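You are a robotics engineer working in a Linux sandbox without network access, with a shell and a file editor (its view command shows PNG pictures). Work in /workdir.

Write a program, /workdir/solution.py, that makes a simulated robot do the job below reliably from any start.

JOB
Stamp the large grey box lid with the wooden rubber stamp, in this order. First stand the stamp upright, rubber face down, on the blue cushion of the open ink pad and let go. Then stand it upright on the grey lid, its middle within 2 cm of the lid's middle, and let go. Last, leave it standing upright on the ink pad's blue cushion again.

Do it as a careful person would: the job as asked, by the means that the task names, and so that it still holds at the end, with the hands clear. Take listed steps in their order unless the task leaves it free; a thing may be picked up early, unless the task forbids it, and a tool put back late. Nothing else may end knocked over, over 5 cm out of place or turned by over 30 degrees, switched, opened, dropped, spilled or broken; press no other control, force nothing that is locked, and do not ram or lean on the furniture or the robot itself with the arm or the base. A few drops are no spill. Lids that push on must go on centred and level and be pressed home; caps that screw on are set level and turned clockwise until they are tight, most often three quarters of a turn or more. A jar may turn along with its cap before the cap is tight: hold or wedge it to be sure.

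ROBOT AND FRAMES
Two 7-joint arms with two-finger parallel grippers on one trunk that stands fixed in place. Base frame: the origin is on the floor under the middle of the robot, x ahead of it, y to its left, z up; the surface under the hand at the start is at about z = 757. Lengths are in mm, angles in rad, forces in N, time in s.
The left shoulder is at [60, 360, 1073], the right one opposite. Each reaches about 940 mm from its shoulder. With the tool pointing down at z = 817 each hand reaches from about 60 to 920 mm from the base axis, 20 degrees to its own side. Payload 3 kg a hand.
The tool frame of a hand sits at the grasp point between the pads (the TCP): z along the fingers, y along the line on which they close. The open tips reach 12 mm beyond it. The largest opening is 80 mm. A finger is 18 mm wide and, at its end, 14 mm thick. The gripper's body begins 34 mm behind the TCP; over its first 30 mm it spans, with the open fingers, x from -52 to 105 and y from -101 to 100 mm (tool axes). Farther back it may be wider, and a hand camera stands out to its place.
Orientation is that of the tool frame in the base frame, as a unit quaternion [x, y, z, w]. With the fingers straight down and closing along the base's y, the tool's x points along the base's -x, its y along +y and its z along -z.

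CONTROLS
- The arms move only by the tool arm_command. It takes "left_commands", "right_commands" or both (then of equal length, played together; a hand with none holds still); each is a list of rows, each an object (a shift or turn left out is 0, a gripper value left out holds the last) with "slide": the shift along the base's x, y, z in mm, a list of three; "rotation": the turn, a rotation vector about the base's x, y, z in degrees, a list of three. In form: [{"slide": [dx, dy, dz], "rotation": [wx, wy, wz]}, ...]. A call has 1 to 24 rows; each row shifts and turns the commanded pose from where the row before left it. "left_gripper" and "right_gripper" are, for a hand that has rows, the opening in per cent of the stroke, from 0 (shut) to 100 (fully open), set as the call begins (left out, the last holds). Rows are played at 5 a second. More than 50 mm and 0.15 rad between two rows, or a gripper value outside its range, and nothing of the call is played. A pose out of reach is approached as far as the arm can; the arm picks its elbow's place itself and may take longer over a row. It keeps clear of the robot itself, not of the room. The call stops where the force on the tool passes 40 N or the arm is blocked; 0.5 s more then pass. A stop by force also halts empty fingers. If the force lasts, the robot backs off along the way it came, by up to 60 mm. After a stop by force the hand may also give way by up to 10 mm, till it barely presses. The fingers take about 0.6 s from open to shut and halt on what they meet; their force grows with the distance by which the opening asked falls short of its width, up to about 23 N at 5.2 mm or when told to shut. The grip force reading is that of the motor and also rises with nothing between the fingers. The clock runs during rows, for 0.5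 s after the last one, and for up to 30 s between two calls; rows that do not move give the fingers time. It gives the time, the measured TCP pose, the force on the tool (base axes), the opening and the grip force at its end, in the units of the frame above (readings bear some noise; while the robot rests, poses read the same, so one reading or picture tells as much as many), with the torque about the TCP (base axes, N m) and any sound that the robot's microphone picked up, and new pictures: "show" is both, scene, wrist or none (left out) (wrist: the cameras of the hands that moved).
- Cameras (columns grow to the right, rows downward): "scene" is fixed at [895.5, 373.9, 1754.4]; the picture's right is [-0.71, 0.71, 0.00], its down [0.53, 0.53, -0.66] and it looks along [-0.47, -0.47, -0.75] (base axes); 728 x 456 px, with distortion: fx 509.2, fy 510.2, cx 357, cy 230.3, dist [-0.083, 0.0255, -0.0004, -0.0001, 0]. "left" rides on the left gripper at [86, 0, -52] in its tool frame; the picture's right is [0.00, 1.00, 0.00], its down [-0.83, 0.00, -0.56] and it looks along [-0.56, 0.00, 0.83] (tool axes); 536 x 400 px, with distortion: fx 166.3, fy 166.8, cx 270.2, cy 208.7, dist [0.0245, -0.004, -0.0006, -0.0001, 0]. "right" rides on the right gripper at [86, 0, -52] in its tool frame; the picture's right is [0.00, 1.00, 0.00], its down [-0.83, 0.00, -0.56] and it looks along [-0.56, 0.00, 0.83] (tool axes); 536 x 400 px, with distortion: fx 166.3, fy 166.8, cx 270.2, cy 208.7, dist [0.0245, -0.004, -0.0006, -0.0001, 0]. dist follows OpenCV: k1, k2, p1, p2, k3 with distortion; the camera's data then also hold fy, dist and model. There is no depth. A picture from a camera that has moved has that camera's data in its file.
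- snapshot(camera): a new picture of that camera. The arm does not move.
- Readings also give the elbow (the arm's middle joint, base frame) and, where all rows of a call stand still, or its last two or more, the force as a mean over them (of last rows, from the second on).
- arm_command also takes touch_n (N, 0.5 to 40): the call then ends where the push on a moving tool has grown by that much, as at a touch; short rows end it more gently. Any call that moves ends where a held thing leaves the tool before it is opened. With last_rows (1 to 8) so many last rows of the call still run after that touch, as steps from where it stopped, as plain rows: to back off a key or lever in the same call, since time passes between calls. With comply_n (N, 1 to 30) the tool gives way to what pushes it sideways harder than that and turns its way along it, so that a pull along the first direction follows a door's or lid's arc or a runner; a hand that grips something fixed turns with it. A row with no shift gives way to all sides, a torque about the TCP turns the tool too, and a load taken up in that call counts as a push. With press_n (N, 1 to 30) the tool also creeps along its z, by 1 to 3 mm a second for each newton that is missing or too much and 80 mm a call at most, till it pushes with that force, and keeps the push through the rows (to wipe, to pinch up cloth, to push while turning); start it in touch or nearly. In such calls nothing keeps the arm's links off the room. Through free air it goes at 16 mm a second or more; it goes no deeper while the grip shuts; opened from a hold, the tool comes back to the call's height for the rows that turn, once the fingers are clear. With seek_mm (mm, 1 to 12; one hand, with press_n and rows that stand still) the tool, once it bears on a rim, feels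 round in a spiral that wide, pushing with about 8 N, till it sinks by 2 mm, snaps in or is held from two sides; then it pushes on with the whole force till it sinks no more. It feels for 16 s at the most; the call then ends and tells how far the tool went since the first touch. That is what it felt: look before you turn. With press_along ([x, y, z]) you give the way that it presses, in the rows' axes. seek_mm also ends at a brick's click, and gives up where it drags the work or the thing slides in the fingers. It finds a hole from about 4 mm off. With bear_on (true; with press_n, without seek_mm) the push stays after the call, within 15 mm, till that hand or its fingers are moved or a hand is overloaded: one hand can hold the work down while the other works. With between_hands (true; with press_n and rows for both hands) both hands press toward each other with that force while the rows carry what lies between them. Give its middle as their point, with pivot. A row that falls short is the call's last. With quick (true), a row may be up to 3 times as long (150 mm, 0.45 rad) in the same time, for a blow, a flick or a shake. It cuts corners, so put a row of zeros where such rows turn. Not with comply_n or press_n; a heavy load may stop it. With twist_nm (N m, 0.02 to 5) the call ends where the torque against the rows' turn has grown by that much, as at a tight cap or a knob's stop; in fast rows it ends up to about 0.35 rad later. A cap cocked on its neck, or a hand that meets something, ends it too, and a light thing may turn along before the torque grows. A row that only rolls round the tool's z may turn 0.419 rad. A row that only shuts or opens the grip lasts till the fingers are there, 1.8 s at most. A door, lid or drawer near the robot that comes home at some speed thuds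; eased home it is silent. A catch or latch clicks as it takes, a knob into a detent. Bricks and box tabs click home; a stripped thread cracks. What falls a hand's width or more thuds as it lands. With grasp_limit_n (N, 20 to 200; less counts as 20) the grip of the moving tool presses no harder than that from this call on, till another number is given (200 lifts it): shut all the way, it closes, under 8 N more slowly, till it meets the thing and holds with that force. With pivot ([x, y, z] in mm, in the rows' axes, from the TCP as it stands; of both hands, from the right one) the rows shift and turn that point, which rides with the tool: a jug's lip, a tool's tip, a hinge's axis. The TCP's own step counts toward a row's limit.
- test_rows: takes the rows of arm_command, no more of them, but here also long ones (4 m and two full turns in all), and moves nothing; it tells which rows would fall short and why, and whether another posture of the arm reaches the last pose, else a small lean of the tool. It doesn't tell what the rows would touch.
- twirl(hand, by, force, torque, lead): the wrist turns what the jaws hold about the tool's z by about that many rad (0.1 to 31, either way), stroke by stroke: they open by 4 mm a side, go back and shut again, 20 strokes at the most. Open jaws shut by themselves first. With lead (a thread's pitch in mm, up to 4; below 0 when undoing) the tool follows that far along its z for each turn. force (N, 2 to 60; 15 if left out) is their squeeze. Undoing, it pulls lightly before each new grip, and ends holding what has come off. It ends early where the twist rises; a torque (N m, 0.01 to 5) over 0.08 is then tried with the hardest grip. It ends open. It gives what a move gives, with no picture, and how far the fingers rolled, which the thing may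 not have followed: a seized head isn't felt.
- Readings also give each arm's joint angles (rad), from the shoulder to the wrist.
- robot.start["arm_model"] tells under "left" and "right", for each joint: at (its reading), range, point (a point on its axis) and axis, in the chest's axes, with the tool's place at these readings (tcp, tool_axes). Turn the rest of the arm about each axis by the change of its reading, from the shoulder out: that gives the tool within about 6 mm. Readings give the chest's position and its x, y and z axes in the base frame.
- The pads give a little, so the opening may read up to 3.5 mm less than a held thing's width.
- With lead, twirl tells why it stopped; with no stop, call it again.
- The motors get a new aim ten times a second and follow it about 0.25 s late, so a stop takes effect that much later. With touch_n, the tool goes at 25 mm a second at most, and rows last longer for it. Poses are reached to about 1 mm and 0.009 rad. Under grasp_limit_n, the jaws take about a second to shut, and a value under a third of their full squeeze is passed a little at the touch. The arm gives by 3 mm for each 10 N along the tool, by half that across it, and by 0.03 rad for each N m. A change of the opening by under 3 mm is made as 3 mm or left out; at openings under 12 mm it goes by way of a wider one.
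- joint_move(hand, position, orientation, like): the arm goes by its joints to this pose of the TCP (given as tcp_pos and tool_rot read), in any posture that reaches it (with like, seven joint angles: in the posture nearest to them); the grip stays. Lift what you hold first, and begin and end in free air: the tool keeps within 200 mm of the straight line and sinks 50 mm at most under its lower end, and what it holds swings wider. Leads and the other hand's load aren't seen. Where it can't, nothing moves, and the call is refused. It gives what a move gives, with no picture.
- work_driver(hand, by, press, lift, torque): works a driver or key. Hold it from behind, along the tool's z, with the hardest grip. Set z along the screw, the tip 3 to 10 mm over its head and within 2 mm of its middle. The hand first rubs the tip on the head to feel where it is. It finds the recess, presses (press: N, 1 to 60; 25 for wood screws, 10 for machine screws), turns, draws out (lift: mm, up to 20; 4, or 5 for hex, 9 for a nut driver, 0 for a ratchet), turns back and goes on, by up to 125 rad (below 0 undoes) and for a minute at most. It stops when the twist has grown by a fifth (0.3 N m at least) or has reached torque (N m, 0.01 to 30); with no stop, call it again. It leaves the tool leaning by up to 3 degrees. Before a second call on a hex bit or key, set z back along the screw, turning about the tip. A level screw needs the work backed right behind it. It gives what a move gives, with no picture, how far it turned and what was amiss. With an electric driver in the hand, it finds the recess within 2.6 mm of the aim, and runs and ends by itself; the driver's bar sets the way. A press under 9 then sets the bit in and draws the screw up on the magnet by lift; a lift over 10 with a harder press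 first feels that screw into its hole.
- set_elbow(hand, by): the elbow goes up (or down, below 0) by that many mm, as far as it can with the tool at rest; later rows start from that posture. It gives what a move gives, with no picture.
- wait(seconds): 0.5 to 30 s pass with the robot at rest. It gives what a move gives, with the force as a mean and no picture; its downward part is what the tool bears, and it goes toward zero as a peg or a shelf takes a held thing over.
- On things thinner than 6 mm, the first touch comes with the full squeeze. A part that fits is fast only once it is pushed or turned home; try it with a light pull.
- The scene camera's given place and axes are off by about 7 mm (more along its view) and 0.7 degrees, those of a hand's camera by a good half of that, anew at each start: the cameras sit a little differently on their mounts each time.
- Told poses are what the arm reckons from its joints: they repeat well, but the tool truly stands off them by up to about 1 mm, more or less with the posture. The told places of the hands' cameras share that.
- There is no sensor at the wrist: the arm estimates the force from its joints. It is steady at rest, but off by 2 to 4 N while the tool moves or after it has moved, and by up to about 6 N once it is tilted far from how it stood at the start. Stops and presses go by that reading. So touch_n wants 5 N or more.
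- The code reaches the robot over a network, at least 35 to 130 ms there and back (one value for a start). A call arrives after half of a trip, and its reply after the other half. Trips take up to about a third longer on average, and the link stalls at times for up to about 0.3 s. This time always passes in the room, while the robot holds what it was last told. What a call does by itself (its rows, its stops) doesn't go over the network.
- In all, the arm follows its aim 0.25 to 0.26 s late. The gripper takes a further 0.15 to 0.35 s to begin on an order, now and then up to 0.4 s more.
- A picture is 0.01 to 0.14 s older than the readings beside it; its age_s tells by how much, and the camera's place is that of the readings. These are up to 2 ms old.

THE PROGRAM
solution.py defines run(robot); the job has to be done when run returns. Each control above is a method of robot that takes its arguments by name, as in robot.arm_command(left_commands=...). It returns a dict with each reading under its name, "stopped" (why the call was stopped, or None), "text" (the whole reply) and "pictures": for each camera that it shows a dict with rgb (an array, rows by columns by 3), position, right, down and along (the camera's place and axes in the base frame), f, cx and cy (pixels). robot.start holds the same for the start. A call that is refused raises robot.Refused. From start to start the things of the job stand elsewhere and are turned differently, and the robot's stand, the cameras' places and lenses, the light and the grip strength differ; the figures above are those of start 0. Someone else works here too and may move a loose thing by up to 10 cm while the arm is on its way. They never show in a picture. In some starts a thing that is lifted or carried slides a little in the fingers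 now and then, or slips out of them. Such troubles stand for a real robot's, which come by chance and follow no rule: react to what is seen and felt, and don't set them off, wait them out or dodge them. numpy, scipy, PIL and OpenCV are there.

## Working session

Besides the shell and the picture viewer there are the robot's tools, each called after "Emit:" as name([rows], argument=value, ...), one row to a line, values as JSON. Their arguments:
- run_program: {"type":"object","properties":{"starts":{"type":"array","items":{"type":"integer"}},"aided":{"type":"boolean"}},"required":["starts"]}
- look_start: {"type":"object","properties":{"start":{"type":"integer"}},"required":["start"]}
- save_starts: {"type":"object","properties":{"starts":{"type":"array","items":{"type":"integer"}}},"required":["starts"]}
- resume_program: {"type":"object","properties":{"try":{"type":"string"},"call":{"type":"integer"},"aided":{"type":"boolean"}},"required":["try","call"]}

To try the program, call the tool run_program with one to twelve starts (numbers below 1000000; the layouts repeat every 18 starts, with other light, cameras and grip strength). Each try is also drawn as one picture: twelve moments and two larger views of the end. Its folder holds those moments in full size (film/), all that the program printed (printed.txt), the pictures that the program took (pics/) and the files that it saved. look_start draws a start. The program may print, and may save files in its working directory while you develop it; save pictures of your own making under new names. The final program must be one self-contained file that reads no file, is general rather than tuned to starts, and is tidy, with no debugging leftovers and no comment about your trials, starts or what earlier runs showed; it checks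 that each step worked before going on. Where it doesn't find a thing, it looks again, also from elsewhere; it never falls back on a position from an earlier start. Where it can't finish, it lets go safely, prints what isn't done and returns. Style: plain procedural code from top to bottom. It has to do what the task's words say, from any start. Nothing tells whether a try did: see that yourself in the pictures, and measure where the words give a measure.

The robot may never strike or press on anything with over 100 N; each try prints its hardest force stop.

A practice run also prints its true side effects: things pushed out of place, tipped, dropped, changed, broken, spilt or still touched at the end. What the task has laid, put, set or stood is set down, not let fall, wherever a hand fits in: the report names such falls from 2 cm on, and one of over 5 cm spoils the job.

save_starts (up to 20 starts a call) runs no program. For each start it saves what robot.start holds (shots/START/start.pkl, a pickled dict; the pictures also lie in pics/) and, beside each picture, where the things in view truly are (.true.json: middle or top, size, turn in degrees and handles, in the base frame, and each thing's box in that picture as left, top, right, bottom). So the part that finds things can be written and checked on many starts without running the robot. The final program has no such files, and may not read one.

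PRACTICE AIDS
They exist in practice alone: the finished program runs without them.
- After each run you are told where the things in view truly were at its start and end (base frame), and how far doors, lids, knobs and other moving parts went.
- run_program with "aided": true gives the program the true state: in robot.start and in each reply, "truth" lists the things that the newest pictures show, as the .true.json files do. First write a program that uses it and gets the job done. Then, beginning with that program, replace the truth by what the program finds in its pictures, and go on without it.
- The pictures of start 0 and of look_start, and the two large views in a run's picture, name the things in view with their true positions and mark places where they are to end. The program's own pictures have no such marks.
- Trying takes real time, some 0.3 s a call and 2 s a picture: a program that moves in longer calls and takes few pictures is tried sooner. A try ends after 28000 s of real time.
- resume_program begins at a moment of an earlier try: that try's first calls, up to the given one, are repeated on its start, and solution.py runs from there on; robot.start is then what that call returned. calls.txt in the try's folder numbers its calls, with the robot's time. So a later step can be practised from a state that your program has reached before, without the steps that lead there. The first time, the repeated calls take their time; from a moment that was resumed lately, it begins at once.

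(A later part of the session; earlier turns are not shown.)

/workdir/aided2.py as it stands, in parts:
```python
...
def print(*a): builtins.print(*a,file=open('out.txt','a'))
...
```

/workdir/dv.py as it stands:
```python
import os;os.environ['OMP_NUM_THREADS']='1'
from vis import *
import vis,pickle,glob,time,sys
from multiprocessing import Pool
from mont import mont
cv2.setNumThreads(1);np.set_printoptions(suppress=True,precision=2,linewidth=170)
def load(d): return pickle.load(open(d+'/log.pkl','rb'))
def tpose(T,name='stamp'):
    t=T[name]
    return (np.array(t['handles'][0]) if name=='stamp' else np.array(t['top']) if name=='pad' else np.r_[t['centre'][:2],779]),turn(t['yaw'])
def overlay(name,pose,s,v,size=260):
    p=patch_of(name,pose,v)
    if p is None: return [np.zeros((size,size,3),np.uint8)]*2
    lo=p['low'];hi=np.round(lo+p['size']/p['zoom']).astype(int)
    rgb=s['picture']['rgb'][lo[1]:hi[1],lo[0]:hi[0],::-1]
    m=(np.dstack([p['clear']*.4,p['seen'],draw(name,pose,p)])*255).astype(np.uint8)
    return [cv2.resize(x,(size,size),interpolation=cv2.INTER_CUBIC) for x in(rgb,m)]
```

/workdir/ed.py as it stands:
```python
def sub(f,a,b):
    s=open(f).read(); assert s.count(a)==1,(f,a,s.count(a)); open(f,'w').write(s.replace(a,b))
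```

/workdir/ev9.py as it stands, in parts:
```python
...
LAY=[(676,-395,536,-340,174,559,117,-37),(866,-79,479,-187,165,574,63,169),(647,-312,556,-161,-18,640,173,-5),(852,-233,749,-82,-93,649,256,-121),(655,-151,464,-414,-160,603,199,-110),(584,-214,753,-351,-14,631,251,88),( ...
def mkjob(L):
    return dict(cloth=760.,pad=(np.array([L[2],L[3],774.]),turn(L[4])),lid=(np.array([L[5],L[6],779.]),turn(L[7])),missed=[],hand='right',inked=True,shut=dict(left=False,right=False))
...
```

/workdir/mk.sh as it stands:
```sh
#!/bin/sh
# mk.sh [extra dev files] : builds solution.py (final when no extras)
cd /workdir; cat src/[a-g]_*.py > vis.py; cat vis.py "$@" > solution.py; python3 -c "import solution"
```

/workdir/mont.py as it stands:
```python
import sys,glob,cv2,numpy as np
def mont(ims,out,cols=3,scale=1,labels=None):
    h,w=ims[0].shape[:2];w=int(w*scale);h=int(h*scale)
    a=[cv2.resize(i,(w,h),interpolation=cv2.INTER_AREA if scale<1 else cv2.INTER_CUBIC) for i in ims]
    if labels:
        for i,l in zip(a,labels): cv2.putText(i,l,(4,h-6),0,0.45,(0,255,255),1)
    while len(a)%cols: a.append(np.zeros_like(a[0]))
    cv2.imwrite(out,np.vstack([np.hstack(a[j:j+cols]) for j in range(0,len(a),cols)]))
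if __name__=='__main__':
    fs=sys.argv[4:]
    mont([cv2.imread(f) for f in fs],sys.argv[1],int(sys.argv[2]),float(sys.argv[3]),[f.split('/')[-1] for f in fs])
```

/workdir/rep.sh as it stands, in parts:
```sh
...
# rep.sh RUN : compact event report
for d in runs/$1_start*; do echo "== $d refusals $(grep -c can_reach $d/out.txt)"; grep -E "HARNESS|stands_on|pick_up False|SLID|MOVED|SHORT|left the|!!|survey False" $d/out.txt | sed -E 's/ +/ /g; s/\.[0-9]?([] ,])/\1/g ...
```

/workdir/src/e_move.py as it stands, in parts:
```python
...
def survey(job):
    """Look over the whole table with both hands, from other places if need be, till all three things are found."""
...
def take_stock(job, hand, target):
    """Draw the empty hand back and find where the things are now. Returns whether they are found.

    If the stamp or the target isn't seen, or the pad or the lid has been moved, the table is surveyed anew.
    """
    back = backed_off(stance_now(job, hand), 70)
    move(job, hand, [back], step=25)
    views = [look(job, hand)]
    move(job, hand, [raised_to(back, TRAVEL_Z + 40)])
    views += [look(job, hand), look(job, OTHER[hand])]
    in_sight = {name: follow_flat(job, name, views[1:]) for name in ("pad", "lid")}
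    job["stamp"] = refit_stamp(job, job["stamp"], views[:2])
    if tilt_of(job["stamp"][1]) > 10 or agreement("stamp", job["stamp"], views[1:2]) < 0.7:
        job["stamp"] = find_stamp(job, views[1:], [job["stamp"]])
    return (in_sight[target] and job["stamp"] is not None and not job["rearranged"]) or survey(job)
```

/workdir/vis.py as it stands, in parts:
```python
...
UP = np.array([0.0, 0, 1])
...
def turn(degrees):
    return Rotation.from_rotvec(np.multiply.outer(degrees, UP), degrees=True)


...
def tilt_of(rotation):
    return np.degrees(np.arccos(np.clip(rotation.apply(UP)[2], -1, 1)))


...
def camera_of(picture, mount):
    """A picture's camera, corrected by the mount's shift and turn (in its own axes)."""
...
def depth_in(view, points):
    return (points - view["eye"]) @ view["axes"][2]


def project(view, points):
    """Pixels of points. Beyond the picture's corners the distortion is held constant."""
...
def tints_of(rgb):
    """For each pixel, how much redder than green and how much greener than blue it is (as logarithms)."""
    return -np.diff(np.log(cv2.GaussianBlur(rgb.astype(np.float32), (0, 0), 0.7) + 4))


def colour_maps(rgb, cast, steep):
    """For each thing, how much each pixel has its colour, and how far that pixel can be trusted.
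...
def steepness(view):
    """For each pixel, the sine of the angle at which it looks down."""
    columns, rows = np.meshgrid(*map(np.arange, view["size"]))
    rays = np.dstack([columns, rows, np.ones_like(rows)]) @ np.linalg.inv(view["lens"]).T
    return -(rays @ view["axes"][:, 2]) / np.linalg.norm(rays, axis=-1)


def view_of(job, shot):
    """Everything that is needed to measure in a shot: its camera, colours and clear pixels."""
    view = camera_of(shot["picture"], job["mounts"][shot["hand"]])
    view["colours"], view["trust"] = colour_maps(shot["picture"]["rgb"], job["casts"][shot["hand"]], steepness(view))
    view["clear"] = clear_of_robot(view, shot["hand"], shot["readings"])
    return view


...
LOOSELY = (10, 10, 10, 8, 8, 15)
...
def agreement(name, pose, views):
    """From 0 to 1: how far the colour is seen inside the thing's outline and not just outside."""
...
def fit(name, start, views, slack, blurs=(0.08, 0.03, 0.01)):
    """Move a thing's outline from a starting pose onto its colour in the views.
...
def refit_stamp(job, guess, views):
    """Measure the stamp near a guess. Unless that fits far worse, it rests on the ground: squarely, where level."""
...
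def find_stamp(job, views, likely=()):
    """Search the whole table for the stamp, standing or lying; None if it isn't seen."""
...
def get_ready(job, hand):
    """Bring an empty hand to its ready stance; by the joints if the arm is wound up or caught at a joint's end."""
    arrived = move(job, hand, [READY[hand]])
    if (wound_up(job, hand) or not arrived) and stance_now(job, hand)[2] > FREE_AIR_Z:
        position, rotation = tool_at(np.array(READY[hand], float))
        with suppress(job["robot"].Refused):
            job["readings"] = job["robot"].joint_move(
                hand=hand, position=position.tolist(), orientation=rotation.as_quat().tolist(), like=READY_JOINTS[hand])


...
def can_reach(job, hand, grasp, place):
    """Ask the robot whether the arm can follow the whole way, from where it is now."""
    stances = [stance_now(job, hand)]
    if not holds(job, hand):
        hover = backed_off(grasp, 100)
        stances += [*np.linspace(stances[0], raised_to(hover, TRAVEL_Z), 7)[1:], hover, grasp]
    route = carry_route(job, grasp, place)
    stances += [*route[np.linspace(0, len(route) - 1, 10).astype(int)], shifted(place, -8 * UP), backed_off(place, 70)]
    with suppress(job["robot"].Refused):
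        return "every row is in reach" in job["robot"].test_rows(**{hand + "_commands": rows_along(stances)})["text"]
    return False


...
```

```bash
cd /workdir && cat > t9.py <<'EOF'
from dv import *
L=load('runs/021_start63')
true=[e for e in L if e['tag']=='pick_up'][0]['job']['stamp']
ims=[]
for t0,t1 in ((234.5,238),(246.5,249.5)):
    E=[e for e in L if t0<=e['readings']['clock']<=t1 and e['tag']=='take_stock']
    job=dict(E[0]['job']);V=[view_of(job,e) for e in E]
    wrong=[e for e in L if e['readings']['clock']>t1+1][0]['job']['stamp']
    re=refit_stamp(job,job['stamp'],V[:2]);free=fit('stamp',true,V,LOOSELY)
    for n,p in (('survey',true),('free',free),('refit',re),('wrong',wrong)):
        print(n,p[0],round(tilt_of(p[1])),[round(float(agreement('stamp',p,[v])),2) for v in V],'1:',round(agreement('stamp',p,V[1:]),2),'all',round(agreement('stamp',p,V),2))
    ims.append(np.hstack(sum([overlay('stamp',wrong,e,v,200) for e,v in zip(E,V)],[])))
cv2.imwrite('pics/t9.png',np.vstack(ims))
EOF
python3 t9.py
```

```text
survey [ 609.56 -105.94  774.36] 105 [0.71, 0.59, 0.27] 1: 0.59 all 0.68
free [ 607.55 -106.08  781.93] 100 [0.79, 0.66, 0.32] 1: 0.65 all 0.75
refit [ 609.1  -105.73  779.19] 98 [0.75, 0.57, 0.31] 1: 0.57 all 0.71
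wrong [ 628.07 -101.37  820.4 ] 0 [0.57, 0.65, 0.02] 1: 0.62 all 0.59
survey [ 609.56 -105.94  774.36] 105 [0.65, 0.65, 0.31] 1: 0.64 all 0.65
free [ 607.25 -106.91  779.94] 106 [0.74, 0.69, 0.3] 1: 0.67 all 0.71
refit [ 627.74 -102.78  820.4 ] 0 [0.62, 0.65, 0.06] 1: 0.61 all 0.62
wrong [ 627.74 -102.78  820.4 ] 0 [0.62, 0.65, 0.06] 1: 0.61 all 0.62
```

View /workdir/pics/t9.png

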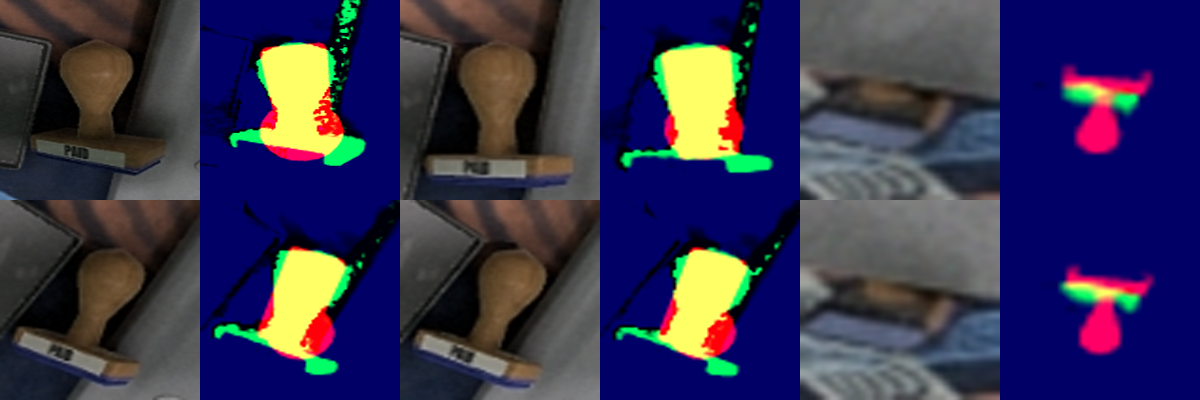

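```bash
cd /workdir && cat > ev10.py <<'EOF'
from dv import *
def one(d):
    L=load(d);out=[];i=0
    while i<len(L):
        if L[i]['tag']!='take_stock': i+=1;continue
        E=L[i:i+3];i+=3
        if len(E)<3 or 'stamp' not in E[1]['T']: continue
        job=dict(E[0]['job']);V=[view_of(job,e) for e in E]
        s=refit_stamp(job,job['stamp'],V[:2])
        if tilt_of(s[1])>10 or agreement('stamp',s,V[1:2])<.7: s=find_stamp(job,V[1:],[s])
        T=E[1]['T']['stamp']
        if s is None: out.append((d,E[0]['readings']['clock'],T['tilt'],-1,-1,0,0,0));continue
        out.append((d,E[0]['readings']['clock'],T['tilt'],round(tilt_of(s[1])),round(np.linalg.norm(s[0]-T['handles'][0])),*[round(float(agreement('stamp',s,v)),2) for v in (V,V[1:],V[2:])]))
    return out
if __name__=='__main__':
    R=sum(Pool().map(one,sorted(sum([glob.glob('runs/%s_*'%r) for r in sys.argv[1:]],[]))),[])
    for name,sel in (('upright ok',lambda r:r[2]<3 and 0<=r[4]<8),('lying ok',lambda r:r[2]>=3 and 0<=r[4]<10)):
        A=np.array([r[5:] for r in R if sel(r)]);print(name,len(A));print(np.percentile(A,[0,2,10,50],axis=0))
    for r in R:
        if not 0<=r[4]<8: print(*r)
EOF
timeout 570 python3 ev10.py 013 014 017 018 019 020 021
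```

```text
upright ok 204
[[0.76 0.71 0.  ]
 [0.83 0.75 0.12]
 [0.88 0.83 0.23]
 [0.91 0.88 0.4 ]]
lying ok 73
[[0.66 0.67 0.  ]
 [0.68 0.73 0.  ]
 [0.77 0.75 0.08]
 [0.84 0.81 0.28]]
runs/014_start1 162.6 102 92 16 0.82 0.8 0.0
runs/014_start12 254.6 94 88 8 0.83 0.88 0.15
runs/020_start63 155.0 108 7 51 0.62 0.68 0.08
runs/021_start63 236.2 108 0 49 0.59 0.62 0.02
runs/021_start63 247.8 108 0 48 0.62 0.61 0.06
runs/021_start63 259.1 108 102 8 0.68 0.67 0.26
```

```bash
cd /workdir/src && PYTHONPATH=/workdir python3 - <<'EOF'
from ed import sub
sub('e_move.py','''    return (in_sight[target] and job["stamp"] is not None and not job["rearranged"]) or survey(job)
''','''    sure = job["stamp"] is not None and agreement("stamp", job["stamp"], views) > 0.7
    return (sure and in_sight[target] and not job["rearranged"]) or survey(job)
''')
sub('e_move.py','''    If the stamp or the target isn't seen, or the pad or the lid has been moved, the table is surveyed anew.''',
'''    If the stamp or the target isn't plainly seen, or the pad or the lid has been moved, the table is surveyed anew.''')
EOF
cd /workdir; ./mk.sh; awk 'length>120{print FILENAME": "FNR": "length}' solution.py; grep -nE "truth|open\(|pickle|print\(|time\." solution.py; wc -l solution.py; tail -c 200 solution.py | cat -A | tail -4; cp solution.py v2_final.py; md5sum solution.py; ls runs/*_start100 runs/*_start100/pics | head -30; head -12 runs/*_start100/calls.txt
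```

```text
1012:        print("The robot refused a move:", refusal)
1018:        print("Not done:", "; ".join(words for _, words in to_do))
1018 solution.py
       move(job, job["hand"], [raised_to(stance_now(job, job["hand"]), TRAVEL_Z)])$
        get_ready(job, job["hand"])$
    if to_do:$
        print("Not done:", "; ".join(words for _, words in to_do))$
cfee88d8832b694f6c5d95824a2df1cb  solution.py
runs/009_start100:
calls.txt
film
film.png
pics
printed.txt
solution.py

runs/009_start100/pics:
000_left.json
000_left.png
000_right.json
000_right.png
000_scene.json
000_scene.png
006_left.json
006_left.png
009_right.json
009_right.png
011_left.json
011_left.png
013_right.json
013_right.png
016_left.json
016_left.png
018_right.json
018_right.png
021_left.json
021_left.png
023_right.json
1 1.0 s arm_command
2 2.2 s arm_command
3 3.2 s arm_command
4 4.0 s arm_command
5 4.8 s arm_command
6 4.9 s snapshot
7 5.8 s arm_command
8 5.9 s snapshot
9 7.9 s arm_command
10 8.0 s snapshot
11 10.0 s arm_command
12 10.1 s snapshot
```

Emit:
run_program(starts=[102,103,104,105,106,107,108,109,110,111,112,113])

```text
start 102: the program ran to its end; ended at 127 s after 118 calls; force stops 0; side effects: none; picture: runs/022_start102/film.png
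truly, at the start (base frame, mm): rubber stamp middle [602.0, -127.0, 799.0], turned -90.0 degrees; ink pad top [684.0, -299.0, 774.0], turned 19.0 degrees; box lid middle [603.0, 162.0, 772.0], turned 24.0 degrees; ink pad middle [672.0, -265.0, 768.0], turned 19.0 degrees
truly, at the end (base frame, mm): rubber stamp middle [684.0, -299.0, 813.0], turned -161.0 degrees; ink pad top [684.0, -299.0, 774.0], turned 19.0 degrees; box lid middle [603.0, 162.0, 772.0], turned 24.0 degrees; ink pad middle [672.0, -265.0, 768.0], turned 19.0 degrees; empty spare bag middle [477.0, 883.0, 757.0]

start 103: the program ran to its end; ended at 116 s after 109 calls; force stops 0; side effects: none; picture: runs/022_start103/film.png
truly, at the start (base frame, mm): rubber stamp middle [551.0, -223.0, 799.0], turned -90.0 degrees; ink pad top [661.0, -174.0, 774.0], turned -49.0 degrees; box lid middle [621.0, 180.0, 772.0], turned -171.0 degrees; ink pad middle [688.0, -150.0, 768.0], turned -49.0 degrees; lollipop middle [963.0, -187.0, 776.0], turned 97.0 degrees
truly, at the end (base frame, mm): rubber stamp middle [660.0, -175.0, 813.0], turned -50.0 degrees; ink pad top [661.0, -174.0, 774.0], turned -49.0 degrees; box lid middle [621.0, 180.0, 772.0], turned -171.0 degrees; ink pad middle [688.0, -150.0, 768.0], turned -49.0 degrees

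start 104: the program ran to its end; ended at 117 s after 118 calls; force stops 0; side effects: none; picture: runs/022_start104/film.png
truly, at the start (base frame, mm): rubber stamp middle [638.0, -161.0, 799.0], turned -90.0 degrees; ink pad top [585.0, -364.0, 774.0], turned 73.0 degrees; box lid middle [670.0, 94.0, 772.0], turned 166.0 degrees; ink pad middle [550.0, -354.0, 768.0], turned 73.0 degrees; lollipop gift pack middle [522.0, -808.0, 900.0], turned -5.0 degrees; lollipop gift pack middle [522.0, -805.0, 860.0], turned -180.0 degrees; lollipop gift pack middle [792.0, -760.0, 980.0], turned 10.0 degrees; lollipop gift pack middle [522.0, -801.0, 820.0], turned -10.0 degrees; lollipop gift pack middle [792.0, -765.0, 940.0], turned 178.0 degrees; lollipop gift pack middle [792.0, -774.0, 900.0], turned 5.0 degrees; lollipop gift pack middle [522.0, -800.0, 780.0], turned 180.0 degrees
truly, at the end (base frame, mm): rubber stamp middle [583.0, -364.0, 813.0], turned -107.0 degrees; ink pad top [585.0, -364.0, 774.0], turned 73.0 degrees; box lid middle [670.0, 94.0, 772.0], turned 166.0 degrees; ink pad middle [550.0, -354.0, 768.0], turned 73.0 degrees

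start 105: the program ran to its end; ended at 117 s after 115 calls; force stops 0; side effects: none; picture: runs/022_start105/film.png
truly, at the start (base frame, mm): rubber stamp middle [741.0, -312.0, 799.0], turned -90.0 degrees; ink pad top [689.0, -137.0, 774.0], turned -83.0 degrees; box lid middle [685.0, 219.0, 772.0], turned -112.0 degrees; ink pad middle [725.0, -133.0, 768.0], turned -83.0 degrees
truly, at the end (base frame, mm): rubber stamp middle [688.0, -138.0, 813.0], turned -84.0 degrees; ink pad top [689.0, -137.0, 774.0], turned -83.0 degrees; box lid middle [685.0, 219.0, 772.0], turned -112.0 degrees; lollipop gift pack middle [472.0, -858.0, 900.0], turned -5.0 degrees; lollipop gift pack middle [472.0, -855.0, 860.0], turned 180.0 degrees; lollipop gift pack middle [472.0, -851.0, 820.0], turned -10.0 degrees; lollipop gift pack middle [742.0, -810.0, 980.0], turned 10.0 degrees; lollipop gift pack middle [472.0, -850.0, 780.0], turned 180.0 degrees; lollipop gift pack middle [742.0, -815.0, 940.0], turned 178.0 degrees; lollipop gift pack middle [742.0, -824.0, 900.0], turned 5.0 degrees

start 106: the program ran to its end; ended at 123 s after 130 calls; force stops 0; side effects: none; picture: runs/022_start106/film.png
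truly, at the start (base frame, mm): rubber stamp middle [811.0, -123.0, 799.0], turned -90.0 degrees; ink pad top [447.0, -327.0, 774.0], turned -109.0 degrees; box lid middle [613.0, 181.0, 772.0], turned 47.0 degrees; ink pad middle [481.0, -339.0, 768.0], turned -109.0 degrees
truly, at the end (base frame, mm): rubber stamp middle [447.0, -327.0, 813.0], turned -109.0 degrees; ink pad top [447.0, -327.0, 774.0], turned -109.0 degrees; box lid middle [613.0, 181.0, 772.0], turned 47.0 degrees; ink pad middle [481.0, -339.0, 768.0], turned -109.0 degrees; empty spare bag middle [477.0, 883.0, 757.0]

start 107: the program ran to its end; ended at 163 s after 146 calls; force stops 0; side effects: none; picture: runs/022_start107/film.png
truly, at the start (base frame, mm): rubber stamp middle [834.0, -92.0, 799.0], turned -90.0 degrees; ink pad top [797.0, -275.0, 774.0], turned -50.0 degrees; box lid middle [765.0, 224.0, 772.0], turned -73.0 degrees; ink pad middle [825.0, -251.0, 768.0], turned -50.0 degrees
truly, at the end (base frame, mm): rubber stamp middle [794.0, -274.0, 813.0], turned -50.0 degrees; ink pad top [797.0, -275.0, 774.0], turned -50.0 degrees; box lid middle [765.0, 224.0, 772.0], turned -73.0 degrees; ink pad middle [825.0, -251.0, 768.0], turned -50.0 degrees

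start 108: the program ran to its end; ended at 124 s after 119 calls; force stops 0; side effects: none; picture: runs/022_start108/film.png
truly, at the start (base frame, mm): rubber stamp middle [676.0, -395.0, 799.0], turned -90.0 degrees; ink pad top [535.0, -340.0, 774.0], turned 174.0 degrees; box lid middle [559.0, 117.0, 772.0], turned -37.0 degrees; ink pad middle [532.0, -376.0, 768.0], turned 174.0 degrees; lollipop gift pack middle [422.0, -858.0, 900.0], turned -5.0 degrees; lollipop gift pack middle [692.0, -810.0, 980.0], turned 10.0 degrees; lollipop gift pack middle [422.0, -855.0, 860.0], turned 180.0 degrees; lollipop gift pack middle [692.0, -815.0, 940.0], turned 178.0 degrees; lollipop gift pack middle [422.0, -851.0, 820.0], turned -10.0 degrees
truly, at the end (base frame, mm): rubber stamp middle [535.0, -340.0, 813.0], turned -5.0 degrees; ink pad top [535.0, -340.0, 774.0], turned 174.0 degrees; box lid middle [559.0, 117.0, 772.0], turned -37.0 degrees; ink pad middle [532.0, -376.0, 768.0], turned 174.0 degrees

start 109: the program ran to its end; ended at 124 s after 120 calls; force stops 0; side effects: none; picture: runs/022_start109/film.png
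truly, at the start (base frame, mm): rubber stamp middle [866.0, -79.0, 799.0], turned -90.0 degrees; ink pad top [478.0, -187.0, 774.0], turned 165.0 degrees; box lid middle [574.0, 63.0, 772.0], turned 169.0 degrees; ink pad middle [469.0, -222.0, 768.0], turned 165.0 degrees; lollipop gift pack middle [742.0, -760.0, 980.0], turned 10.0 degrees; lollipop gift pack middle [742.0, -765.0, 940.0], turned 178.0 degrees; lollipop gift pack middle [742.0, -774.0, 900.0], turned 5.0 degrees; lollipop gift pack middle [742.0, -777.0, 860.0], turned -170.0 degrees
truly, at the end (base frame, mm): rubber stamp middle [479.0, -188.0, 813.0], turned -16.0 degrees; ink pad top [478.0, -187.0, 774.0], turned 165.0 degrees; box lid middle [574.0, 63.0, 772.0], turned 169.0 degrees; ink pad middle [469.0, -222.0, 768.0], turned 165.0 degrees

start 110: the program ran to its end; ended at 123 s after 115 calls; force stops 0; side effects: none; picture: runs/022_start110/film.png
truly, at the start (base frame, mm): rubber stamp middle [647.0, -312.0, 799.0], turned -90.0 degrees; ink pad top [556.0, -161.0, 774.0], turned -18.0 degrees; box lid middle [640.0, 173.0, 772.0], turned -5.0 degrees; lollipop gift pack middle [742.0, -710.0, 980.0], turned 10.0 degrees; ink pad middle [567.0, -126.0, 768.0], turned -18.0 degrees; lollipop gift pack middle [742.0, -715.0, 940.0], turned 178.0 degrees; lollipop gift pack middle [472.0, -758.0, 900.0], turned -5.0 degrees; lollipop gift pack middle [742.0, -724.0, 900.0], turned 5.0 degrees; lollipop gift pack middle [472.0, -755.0, 860.0], turned -180.0 degrees; lollipop gift pack middle [742.0, -727.0, 860.0], turned -170.0 degrees; lollipop gift pack middle [472.0, -751.0, 820.0], turned -10.0 degrees
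truly, at the end (base frame, mm): rubber stamp middle [554.0, -161.0, 813.0], turned -18.0 degrees; ink pad top [556.0, -161.0, 774.0], turned -18.0 degrees; box lid middle [640.0, 173.0, 772.0], turned -5.0 degrees; lollipop gift pack middle [472.0, -758.0, 900.0], turned -5.0 degrees; lollipop gift pack middle [472.0, -755.0, 860.0], turned -180.0 degrees; lollipop gift pack middle [472.0, -751.0, 820.0], turned -10.0 degrees; lollipop gift pack middle [742.0, -710.0, 980.0], turned 10.0 degrees; lollipop gift pack middle [472.0, -750.0, 780.0], turned 180.0 degrees; lollipop gift pack middle [742.0, -715.0, 940.0], turned 178.0 degrees; lollipop gift pack middle [742.0, -724.0, 900.0], turned 5.0 degrees; lollipop gift pack middle [742.0, -727.0, 860.0], turned -170.0 degrees; lollipop gift pack middle [734.0, -728.0, 820.0], turned 170.0 degrees

start 111: the program ran to its end; ended at 140 s after 135 calls; force stops 0; side effects: none; picture: runs/022_start111/film.png
truly, at the start (base frame, mm): rubber stamp middle [852.0, -233.0, 799.0], turned -90.0 degrees; ink pad top [749.0, -81.0, 774.0], turned -93.0 degrees; box lid middle [649.0, 256.0, 772.0], turned -121.0 degrees; lollipop gift pack middle [522.0, -808.0, 900.0], turned -5.0 degrees; lollipop gift pack middle [522.0, -805.0, 860.0], turned -180.0 degrees; lollipop gift pack middle [522.0, -801.0, 820.0], turned -10.0 degrees; lollipop gift pack middle [522.0, -800.0, 780.0], turned 180.0 degrees; lollipop gift pack middle [792.0, -760.0, 980.0], turned 10.0 degrees; lollipop gift pack middle [792.0, -765.0, 940.0], turned 178.0 degrees; lollipop gift pack middle [792.0, -774.0, 900.0], turned 5.0 degrees; lollipop gift pack middle [792.0, -777.0, 860.0], turned -170.0 degrees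; lollipop gift pack middle [784.0, -778.0, 820.0], turned 170.0 degrees; lollipop gift pack middle [778.0, -789.0, 780.0], turned 180.0 degrees; ink pad middle [785.0, -83.0, 768.0], turned -93.0 degrees
truly, at the end (base frame, mm): rubber stamp middle [745.0, -80.0, 813.0], turned -94.0 degrees; ink pad top [749.0, -81.0, 774.0], turned -93.0 degrees; box lid middle [649.0, 256.0, 772.0], turned -121.0 degrees; lollipop gift pack middle [522.0, -808.0, 900.0], turned -5.0 degrees; lollipop gift pack middle [522.0, -805.0, 860.0], turned -180.0 degrees; lollipop gift pack middle [522.0, -801.0, 820.0], turned -10.0 degrees; lollipop gift pack middle [522.0, -800.0, 780.0], turned 180.0 degrees; lollipop gift pack middle [792.0, -760.0, 980.0], turned 10.0 degrees; lollipop gift pack middle [792.0, -765.0, 940.0], turned 178.0 degrees

start 112: the program ran to its end; ended at 130 s after 127 calls; force stops 0; side effects: none; picture: runs/022_start112/film.png
truly, at the start (base frame, mm): rubber stamp middle [655.0, -151.0, 799.0], turned -90.0 degrees; ink pad top [465.0, -414.0, 774.0], turned -160.0 degrees; box lid middle [603.0, 199.0, 772.0], turned -110.0 degrees; ink pad middle [477.0, -448.0, 768.0], turned -160.0 degrees; lollipop gift pack middle [692.0, -760.0, 980.0], turned 10.0 degrees; lollipop gift pack middle [692.0, -765.0, 940.0], turned 178.0 degrees; lollipop gift pack middle [692.0, -774.0, 900.0], turned 5.0 degrees
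truly, at the end (base frame, mm): rubber stamp middle [465.0, -413.0, 813.0], turned -160.0 degrees; ink pad top [465.0, -414.0, 774.0], turned -160.0 degrees; box lid middle [603.0, 199.0, 772.0], turned -110.0 degrees; ink pad middle [477.0, -448.0, 768.0], turned -160.0 degrees

start 113: the program ran to its end; ended at 148 s after 145 calls; force stops 0; side effects: none; picture: runs/022_start113/film.png
truly, at the start (base frame, mm): rubber stamp middle [584.0, -214.0, 799.0], turned -90.0 degrees; ink pad top [753.0, -351.0, 774.0], turned -14.0 degrees; box lid middle [631.0, 251.0, 772.0], turned 88.0 degrees; ink pad middle [762.0, -316.0, 768.0], turned -14.0 degrees
truly, at the end (base frame, mm): rubber stamp middle [754.0, -351.0, 813.0], turned -15.0 degrees; ink pad top [753.0, -351.0, 774.0], turned -14.0 degrees; box lid middle [631.0, 251.0, 772.0], turned 88.0 degrees; ink pad middle [762.0, -316.0, 768.0], turned -14.0 degrees
```

```bash
cd /workdir && ls runs/022_start102/pics | grep -c true; cat runs/022_start102/pics/006_left.json | head -c 600; echo; cat runs/022_*/printed.txt | head; cat > chk.py <<'EOF'
from dv import *
import json,re
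from ev9 import LAY,mkjob
def pic(d,n):
    f=glob.glob('%s/pics/%03d_*.png'%(d,n))[0];p=json.load(open(f[:-3]+'json'));p['rgb']=cv2.imread(f)[...,::-1].copy();return p
def mkview(p):
    v=camera_of(p,np.zeros(6));t=tints_of(p['rgb']).reshape(-1,2);t=t[np.abs(t).max(1)<.15]
    v['colours'],v['trust']=colour_maps(p['rgb'],np.median(t,0),steepness(v));v['clear']=np.ones(v['size'][::-1],np.float32);return v
def one(d):
    n=int(d.split('start')[1]);job=mkjob(LAY[n%18]);s=''
    for l in open(d+'/calls.txt'):
        k,_,_,c=l.split()[:4]
        s+= glob.glob('%s/pics/%03d_*.png'%(d,int(k)))[0].split('_')[-1][0] if c=='snapshot' else {'arm_command':'.','test_rows':'T','joint_move':'J'}[c]
    out=[];tiles=[]
    for m in re.finditer(r'\.\.l\.lr|\.\.r\.rl',s):
        P=[pic(d,m.start()+3),pic(d,m.start()+5)];V=[mkview(p) for p in P]
        st=find_stamp(job,V)
        name=min(('pad','lid'),key=lambda k:np.linalg.norm((st[0]-job[k][0])[:2]))
        off=np.linalg.norm((st[0]-job[name][0])[:2])
        out.append('#%d %s %.0fmm t%.0f a%.2f'%(m.start()+3,name,off,tilt_of(st[1]),agreement('stamp',st,V)))
        v=V[1];c=project(v,st[0]-40*UP);r=75*166/depth_in(v,st[0]-40*UP);z=70/r
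        im=cv2.warpAffine(P[1]['rgb'][...,::-1],np.array([[z,0,70-c[0]*z],[0,z,70-c[1]*z]]),(140,140),flags=cv2.INTER_CUBIC)
        ring=job[name][0]+turn(np.arange(0,360,10.)).apply([20,0,0]);cv2.polylines(im,[((project(v,ring)-c)*z+70).astype(np.int32)],True,(0,255,0))
        cv2.putText(im,'%d %s %.0f'%(n,name,off),(2,12),0,.42,(0,255,255));tiles.append(im)
    replans=[m.start()+2 for m in re.finditer(r'(?<!l)\.lrT|(?<!r)\.rlT|\.[lr]\.[lr]T',s)]
    return n,out,replans,tiles,re.sub('T+','T',s)
if __name__=='__main__':
    R=Pool().map(one,sorted(glob.glob('runs/%s_*'%sys.argv[1])));T=[]
    for n,out,rep,tiles,s in R: print(n,' | '.join(out),'  replans in carry at',rep);T+=tiles
    while len(T)%9: T.append(0*T[0])
    cv2.imwrite('pics/chk_%s.png'%sys.argv[1],np.vstack([np.hstack(T[i:i+9]) for i in range(0,len(T),9)]))
EOF
timeout 550 python3 chk.py 022
```

```text
0
cat: runs/022_start102/pics/006_left.json: No such file or directory
multiprocessing.pool.RemoteTraceback: 
"""
Traceback (most recent call last):
  File "/workdir/chk.py", line 13, in one
    s+= glob.glob('%s/pics/%03d_*.png'%(d,int(k)))[0].split('_')[-1][0] if c=='snapshot' else {'arm_command':'.','test_rows':'T','joint_move':'J'}[c]
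        ~~~~~~~~~~~~~~~~~~~~~~~~~~~~~~~~~~~~~~~~~~^^^
IndexError: list index out of range
"""

The above exception was the direct cause of the following exception:

Traceback (most recent call last):
  File "/workdir/chk.py", line 28, in <module>
    R=Pool().map(one,sorted(glob.glob('runs/%s_*'%sys.argv[1])));T=[]
IndexError: list index out of range
```

View /workdir/pics/chk_022.png

```text
The path /workdir/pics/chk_022.png does not exist. Please provide a valid path.
```

```bash
cd /workdir && ls runs/022_start102/pics | grep png | tr '\n' ' '; echo; grep snapshot runs/022_start102/calls.txt | cut -d' ' -f1 | tr '\n' ' '; echo; cut -d' ' -f4- runs/022_*/calls.txt | sort | uniq -c
```

```text
000_left.png 000_right.png 000_scene.png 007_left.png 009_right.png 011_left.png 014_right.png 016_left.png 019_right.png 021_left.png 024_right.png 033_right.png 035_right.png 038_right.png 040_right.png 044_right.png 045_left.png 047_right.png 048_left.png 050_right.png 051_left.png 056_right.png 058_right.png 059_left.png 064_right.png 066_right.png 069_right.png 071_right.png 075_right.png 076_left.png 078_right.png 079_left.png 081_right.png 083_left.png 085_right.png 086_left.png 088_right.png 089_left.png 094_right.png 096_right.png 097_left.png 102_right.png 104_right.png 106_right.png 109_right.png 112_right.png 113_left.png 116_right.png 117_left.png 119_right.png 120_left.png 122_right.png 123_left.png 126_right.png 127_left.png 132_right.png 134_right.png 135_left.png 
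6 8 10 12 14 16 18 20 27 29 31 33 36 37 39 40 42 43 47 49 50 54 56 58 60 63 64 66 67 69 70 72 73 75 76 80 82 83 87 89 91 93 96 97 99 100 102 103 105 106 108 109 113 115 116 
    767 arm_command
      2 joint_move
    687 snapshot
     41 test_rows
```

```bash
cd /workdir && python3 - <<'EOF'
from ed import sub
sub('chk.py','''def pic(d,n):
    f=glob.glob('%s/pics/%03d_*.png'%(d,n))[0];''','''def files(d):
    F=[f for f in sorted(glob.glob(d+'/pics/*.png')) if '/000_' not in f];K=[int(l.split()[0]) for l in open(d+'/calls.txt') if 'snapshot' in l]
    assert len(F)==len(K),(d,len(F),len(K));return dict(zip(K,F))
def pic(d,n):
    f=files(d)[n];''')
sub('chk.py','''glob.glob('%s/pics/%03d_*.png'%(d,int(k)))[0].split''','''files(d)[int(k)].split''')
EOF
timeout 550 python3 chk.py 022
```

```text
102 #47 pad 3mm t0 a0.92 | #80 lid 1mm t0 a0.89 | #113 pad 3mm t0 a0.95   replans in carry at []
103 #44 pad 0mm t0 a0.86 | #74 lid 3mm t0 a0.89 | #104 pad 1mm t0 a0.85   replans in carry at []
104 #47 pad 5mm t0 a0.90 | #80 lid 6mm t0 a0.94 | #113 pad 5mm t0 a0.90   replans in carry at []
105 #47 pad 2mm t0 a0.92 | #80 lid 5mm t0 a0.85 | #110 pad 2mm t0 a0.90   replans in carry at []
106 #53 pad 2mm t0 a0.75 | #89 lid 5mm t0 a0.87 | #125 pad 3mm t0 a0.72   replans in carry at []
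107 #47 pad 2mm t0 a0.88 | #77 lid 111mm t0 a0.91 | #104 lid 2mm t0 a0.94 | #140 pad 1mm t0 a0.87   replans in carry at []
108 #47 pad 5mm t0 a0.88 | #80 lid 6mm t0 a0.84 | #114 pad 4mm t0 a0.89   replans in carry at [105]
109 #53 pad 13mm t0 a0.85 | #85 lid 12mm t0 a0.87 | #115 pad 10mm t0 a0.89   replans in carry at []
110 #47 pad 3mm t0 a0.90 | #80 lid 6mm t0 a0.94 | #110 pad 6mm t0 a0.88   replans in carry at []
111 #47 pad 5mm t0 a0.88 | #76 lid 30mm t0 a0.87 | #100 lid 4mm t0 a0.86 | #130 pad 4mm t0 a0.89   replans in carry at []
112 #50 pad 3mm t0 a0.85 | #86 lid 4mm t0 a0.81 | #122 pad 5mm t0 a0.88   replans in carry at []
113 #47 pad 6mm t0 a0.88 | #83 lid 6mm t0 a0.92 | #113 pad 231mm t0 a0.89 | #140 pad 5mm t0 a0.88   replans in carry at [108]
```

View /workdir/pics/chk_022.png

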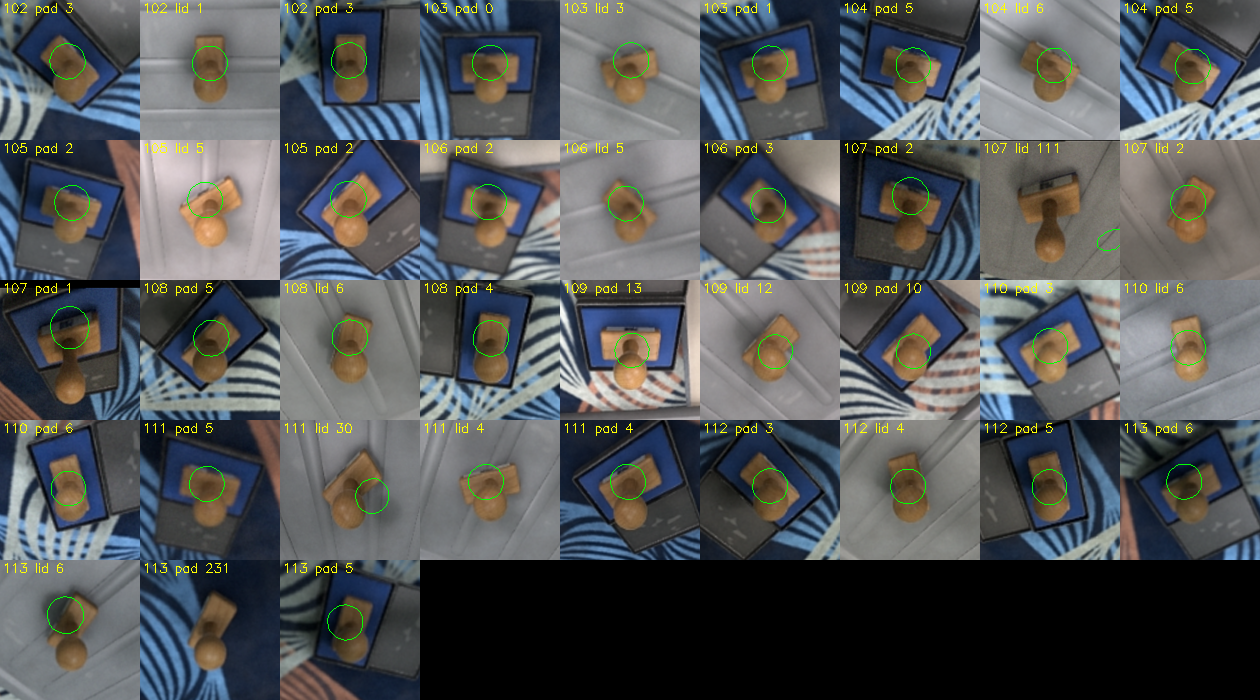

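```bash
cd /workdir && cat > t10.py <<'EOF'
from chk import *
rows=[]
for a in sys.argv[1:]:
    d,k=a.split(':');d='runs/'+d;k=int(k);F=files(d);K=[x for x in F if x<=k+2];hand=F[k].split('_')[-1]
    K=[x for x in K if F[x].endswith(hand)][-6:];row=[]
    for x in K:
        im=cv2.resize(cv2.imread(F[x])[130:400,135:405],(220,220));cv2.putText(im,'%s #%d'%(d[-3:],x),(2,14),0,.5,(0,255,255));row.append(im)
    rows.append(np.hstack(row));print(d,[' '.join(l.split()[:2]+[l.split()[3][:3]]) for l in open(d+'/calls.txt') if k-10<=int(l.split()[0])<=k])
cv2.imwrite('pics/t10.png',np.vstack(rows))
EOF
python3 t10.py 022_start107:77 022_start111:76 022_start113:113 022_start108:114
```

```text
runs/022_start107 ['67 75.2 sna', '68 77.4 arm', '69 77.5 sna', '70 77.6 sna', '71 79.8 arm', '72 79.9 sna', '73 80.0 sna', '74 82.5 arm', '75 83.7 arm', '76 85.0 arm', '77 85.1 sna']
runs/022_start111 ['66 81.5 sna', '67 81.6 sna', '68 83.6 arm', '69 83.7 sna', '70 83.8 sna', '71 85.9 arm', '72 85.9 sna', '73 86.0 sna', '74 87.8 arm', '75 89.0 arm', '76 89.0 sna']
runs/022_start113 ['103 109.6 sna', '104 112.0 arm', '105 112.2 sna', '106 112.3 sna', '107 114.8 arm', '108 114.9 sna', '109 115.0 sna', '110 115.7 tes', '111 116.2 arm', '112 117.5 arm', '113 117.6 sna']
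runs/022_start108 ['104 112.5 arm', '105 112.7 sna', '106 112.8 sna', '107 113.1 tes', '108 114.7 arm', '109 114.9 sna', '110 115.0 sna', '111 117.5 arm', '112 118.7 arm', '113 119.9 arm', '114 120.1 sna']
```

View /workdir/pics/t10.png

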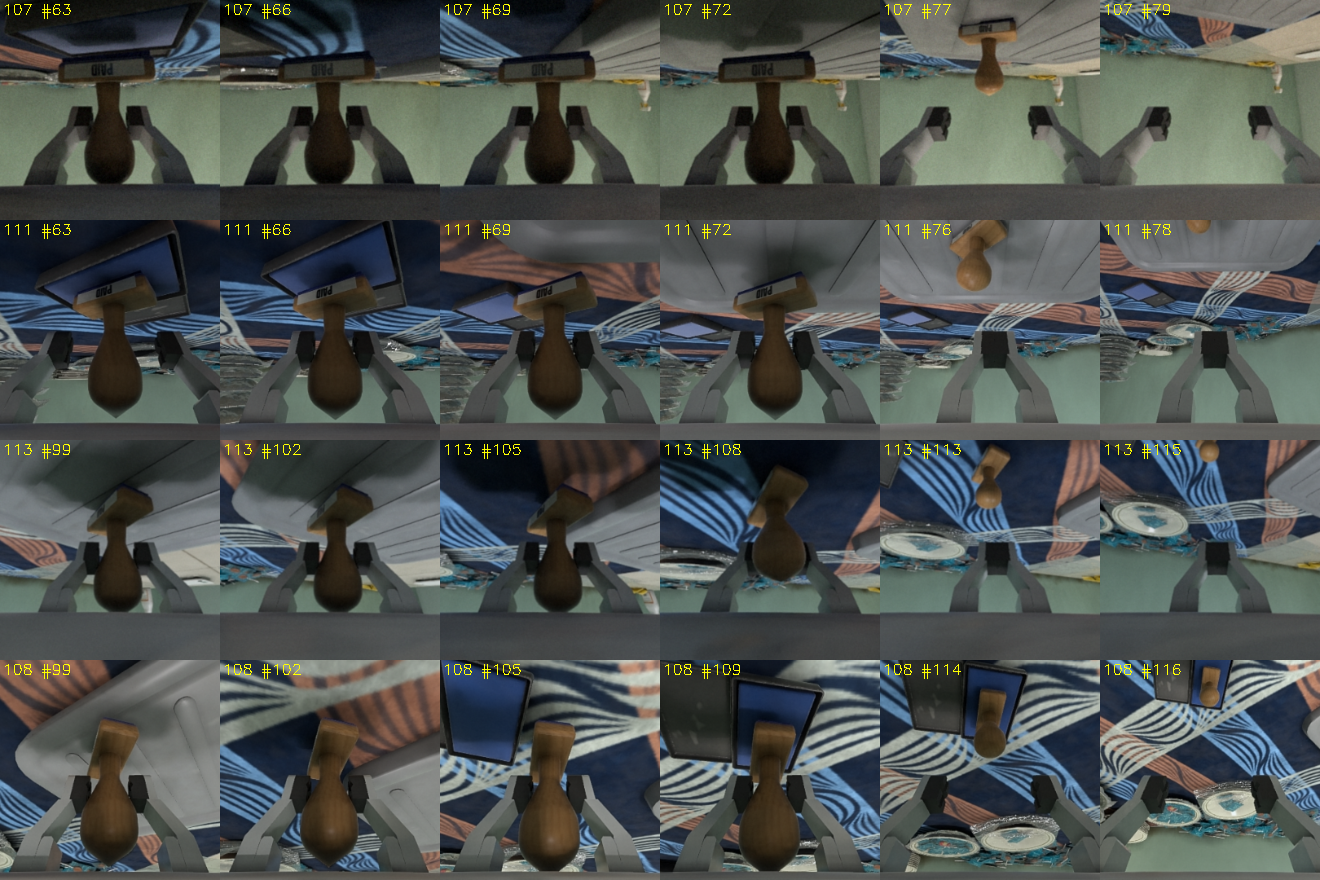

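```bash
cd /workdir && ./mk.sh dev_tail.py && echo built
```

```text
built
```

Emit:
run_program(starts=[107], aided=true)

```text
start 107: the program ran to its end; ended at 135 s after 127 calls; force stops 0; side effects: none; picture: runs/023_start107/film.png
truly, at the start (base frame, mm): rubber stamp middle [834.0, -92.0, 799.0], turned -90.0 degrees; ink pad top [797.0, -275.0, 774.0], turned -50.0 degrees; box lid middle [765.0, 224.0, 772.0], turned -73.0 degrees; ink pad middle [825.0, -251.0, 768.0], turned -50.0 degrees
truly, at the end (base frame, mm): rubber stamp middle [795.0, -274.0, 813.0], turned -53.0 degrees; ink pad top [797.0, -275.0, 774.0], turned -50.0 degrees; box lid middle [765.0, 224.0, 772.0], turned -73.0 degrees; ink pad middle [825.0, -251.0, 768.0], turned -50.0 degrees
```

```bash
cd /workdir && grep -v -E "get_ready" runs/023_start107/out.txt | sed -E 's/ +/ /g; s/\.[0-9]?([] ,])/\1/g; s/\([0-9.]+s\)//' | cut -c1-190
```

```text
 20 survey True cal True pad [ 796 -272 774] y-49 t0 TRUE [797, -275, 774] y-50 tNone lid [766 226 779] y106 t0 TRUE [765, 224, 772] y-73 t0 stamp [833 -90 821] y-88 t0 TRUE [834, -92, 821] 
 36 make_plan pad right [833 -90 808 16 20 0 ] -> [ 796 -272 822 55 20 -0 ] o60 from [833 -90 821] y-88 t0 TRUE [834, -92, 821] y-90 t0 
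 47 pick_up True w27 f33 [834 -90 821] y-90 t0 TRUE [834, -92, 821] y-90 t0 
 55 move right at [ 797 -273 822 55 19 -0] wanted [ 797 -273 811 55 19 -0] F[-0, -0, 0] the force on the tool changed b 
 58 stands_on pad True [ 797 -272 835] y-52 t0 TRUE [797, -274, 835] y-51 t0 
 58 make_plan lid right [ 797 -272 822 22 46 0 ] -> [759 220 827 41 46 0 ] o60 from [ 797 -272 835] y-52 t0 TRUE [797, -274, 835] y-51 t0 
 70 pick_up True w27 f33 [ 799 -272 835] y-51 t0 TRUE [797, -274, 835] y-51 t0 
 85 look_closer !! 
 87 move right at [758 220 824 41 45 0] wanted [759 220 816 41 45 0] F[-0, -1, -0] the force on the tool changed b 
 92 stands_on lid True [754 217 840] y-38 t0 TRUE [753, 215, 840] y-39 t0 
 92 make_plan pad right [754 217 827 36 42 -0 ] -> [ 796 -272 822 25 42 0 ] o60 from [754 217 840] y-38 t0 TRUE [753, 215, 840] y-39 t0 
 103 pick_up True w27 f33 [753 216 840] y-38 t0 TRUE [753, 215, 840] y-39 t0 
 105 follow_load SLID [753 216 851] y-38 t0 -> [750 214 854] y-40 t3 TRUE [750, 213, 854] y-44 t1 w24 
 105 make_plan pad right [753 216 838 36 41 0] -> [ 800 -270 818 29 40 -2] o0 from [750 214 854] y-40 t3 TRUE [750, 213, 854] y-44 t1 
 124 look_closer !! 
 127 move right at [ 800 -270 817 29 40 -2 ] wanted [ 800 -270 807 29 39 -2 ] F[1, -0, -1] the force on the tool changed b 
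 131 stands_on pad True [ 798 -271 835] y-52 t0 TRUE [795, -274, 835] y-53 t0 
```

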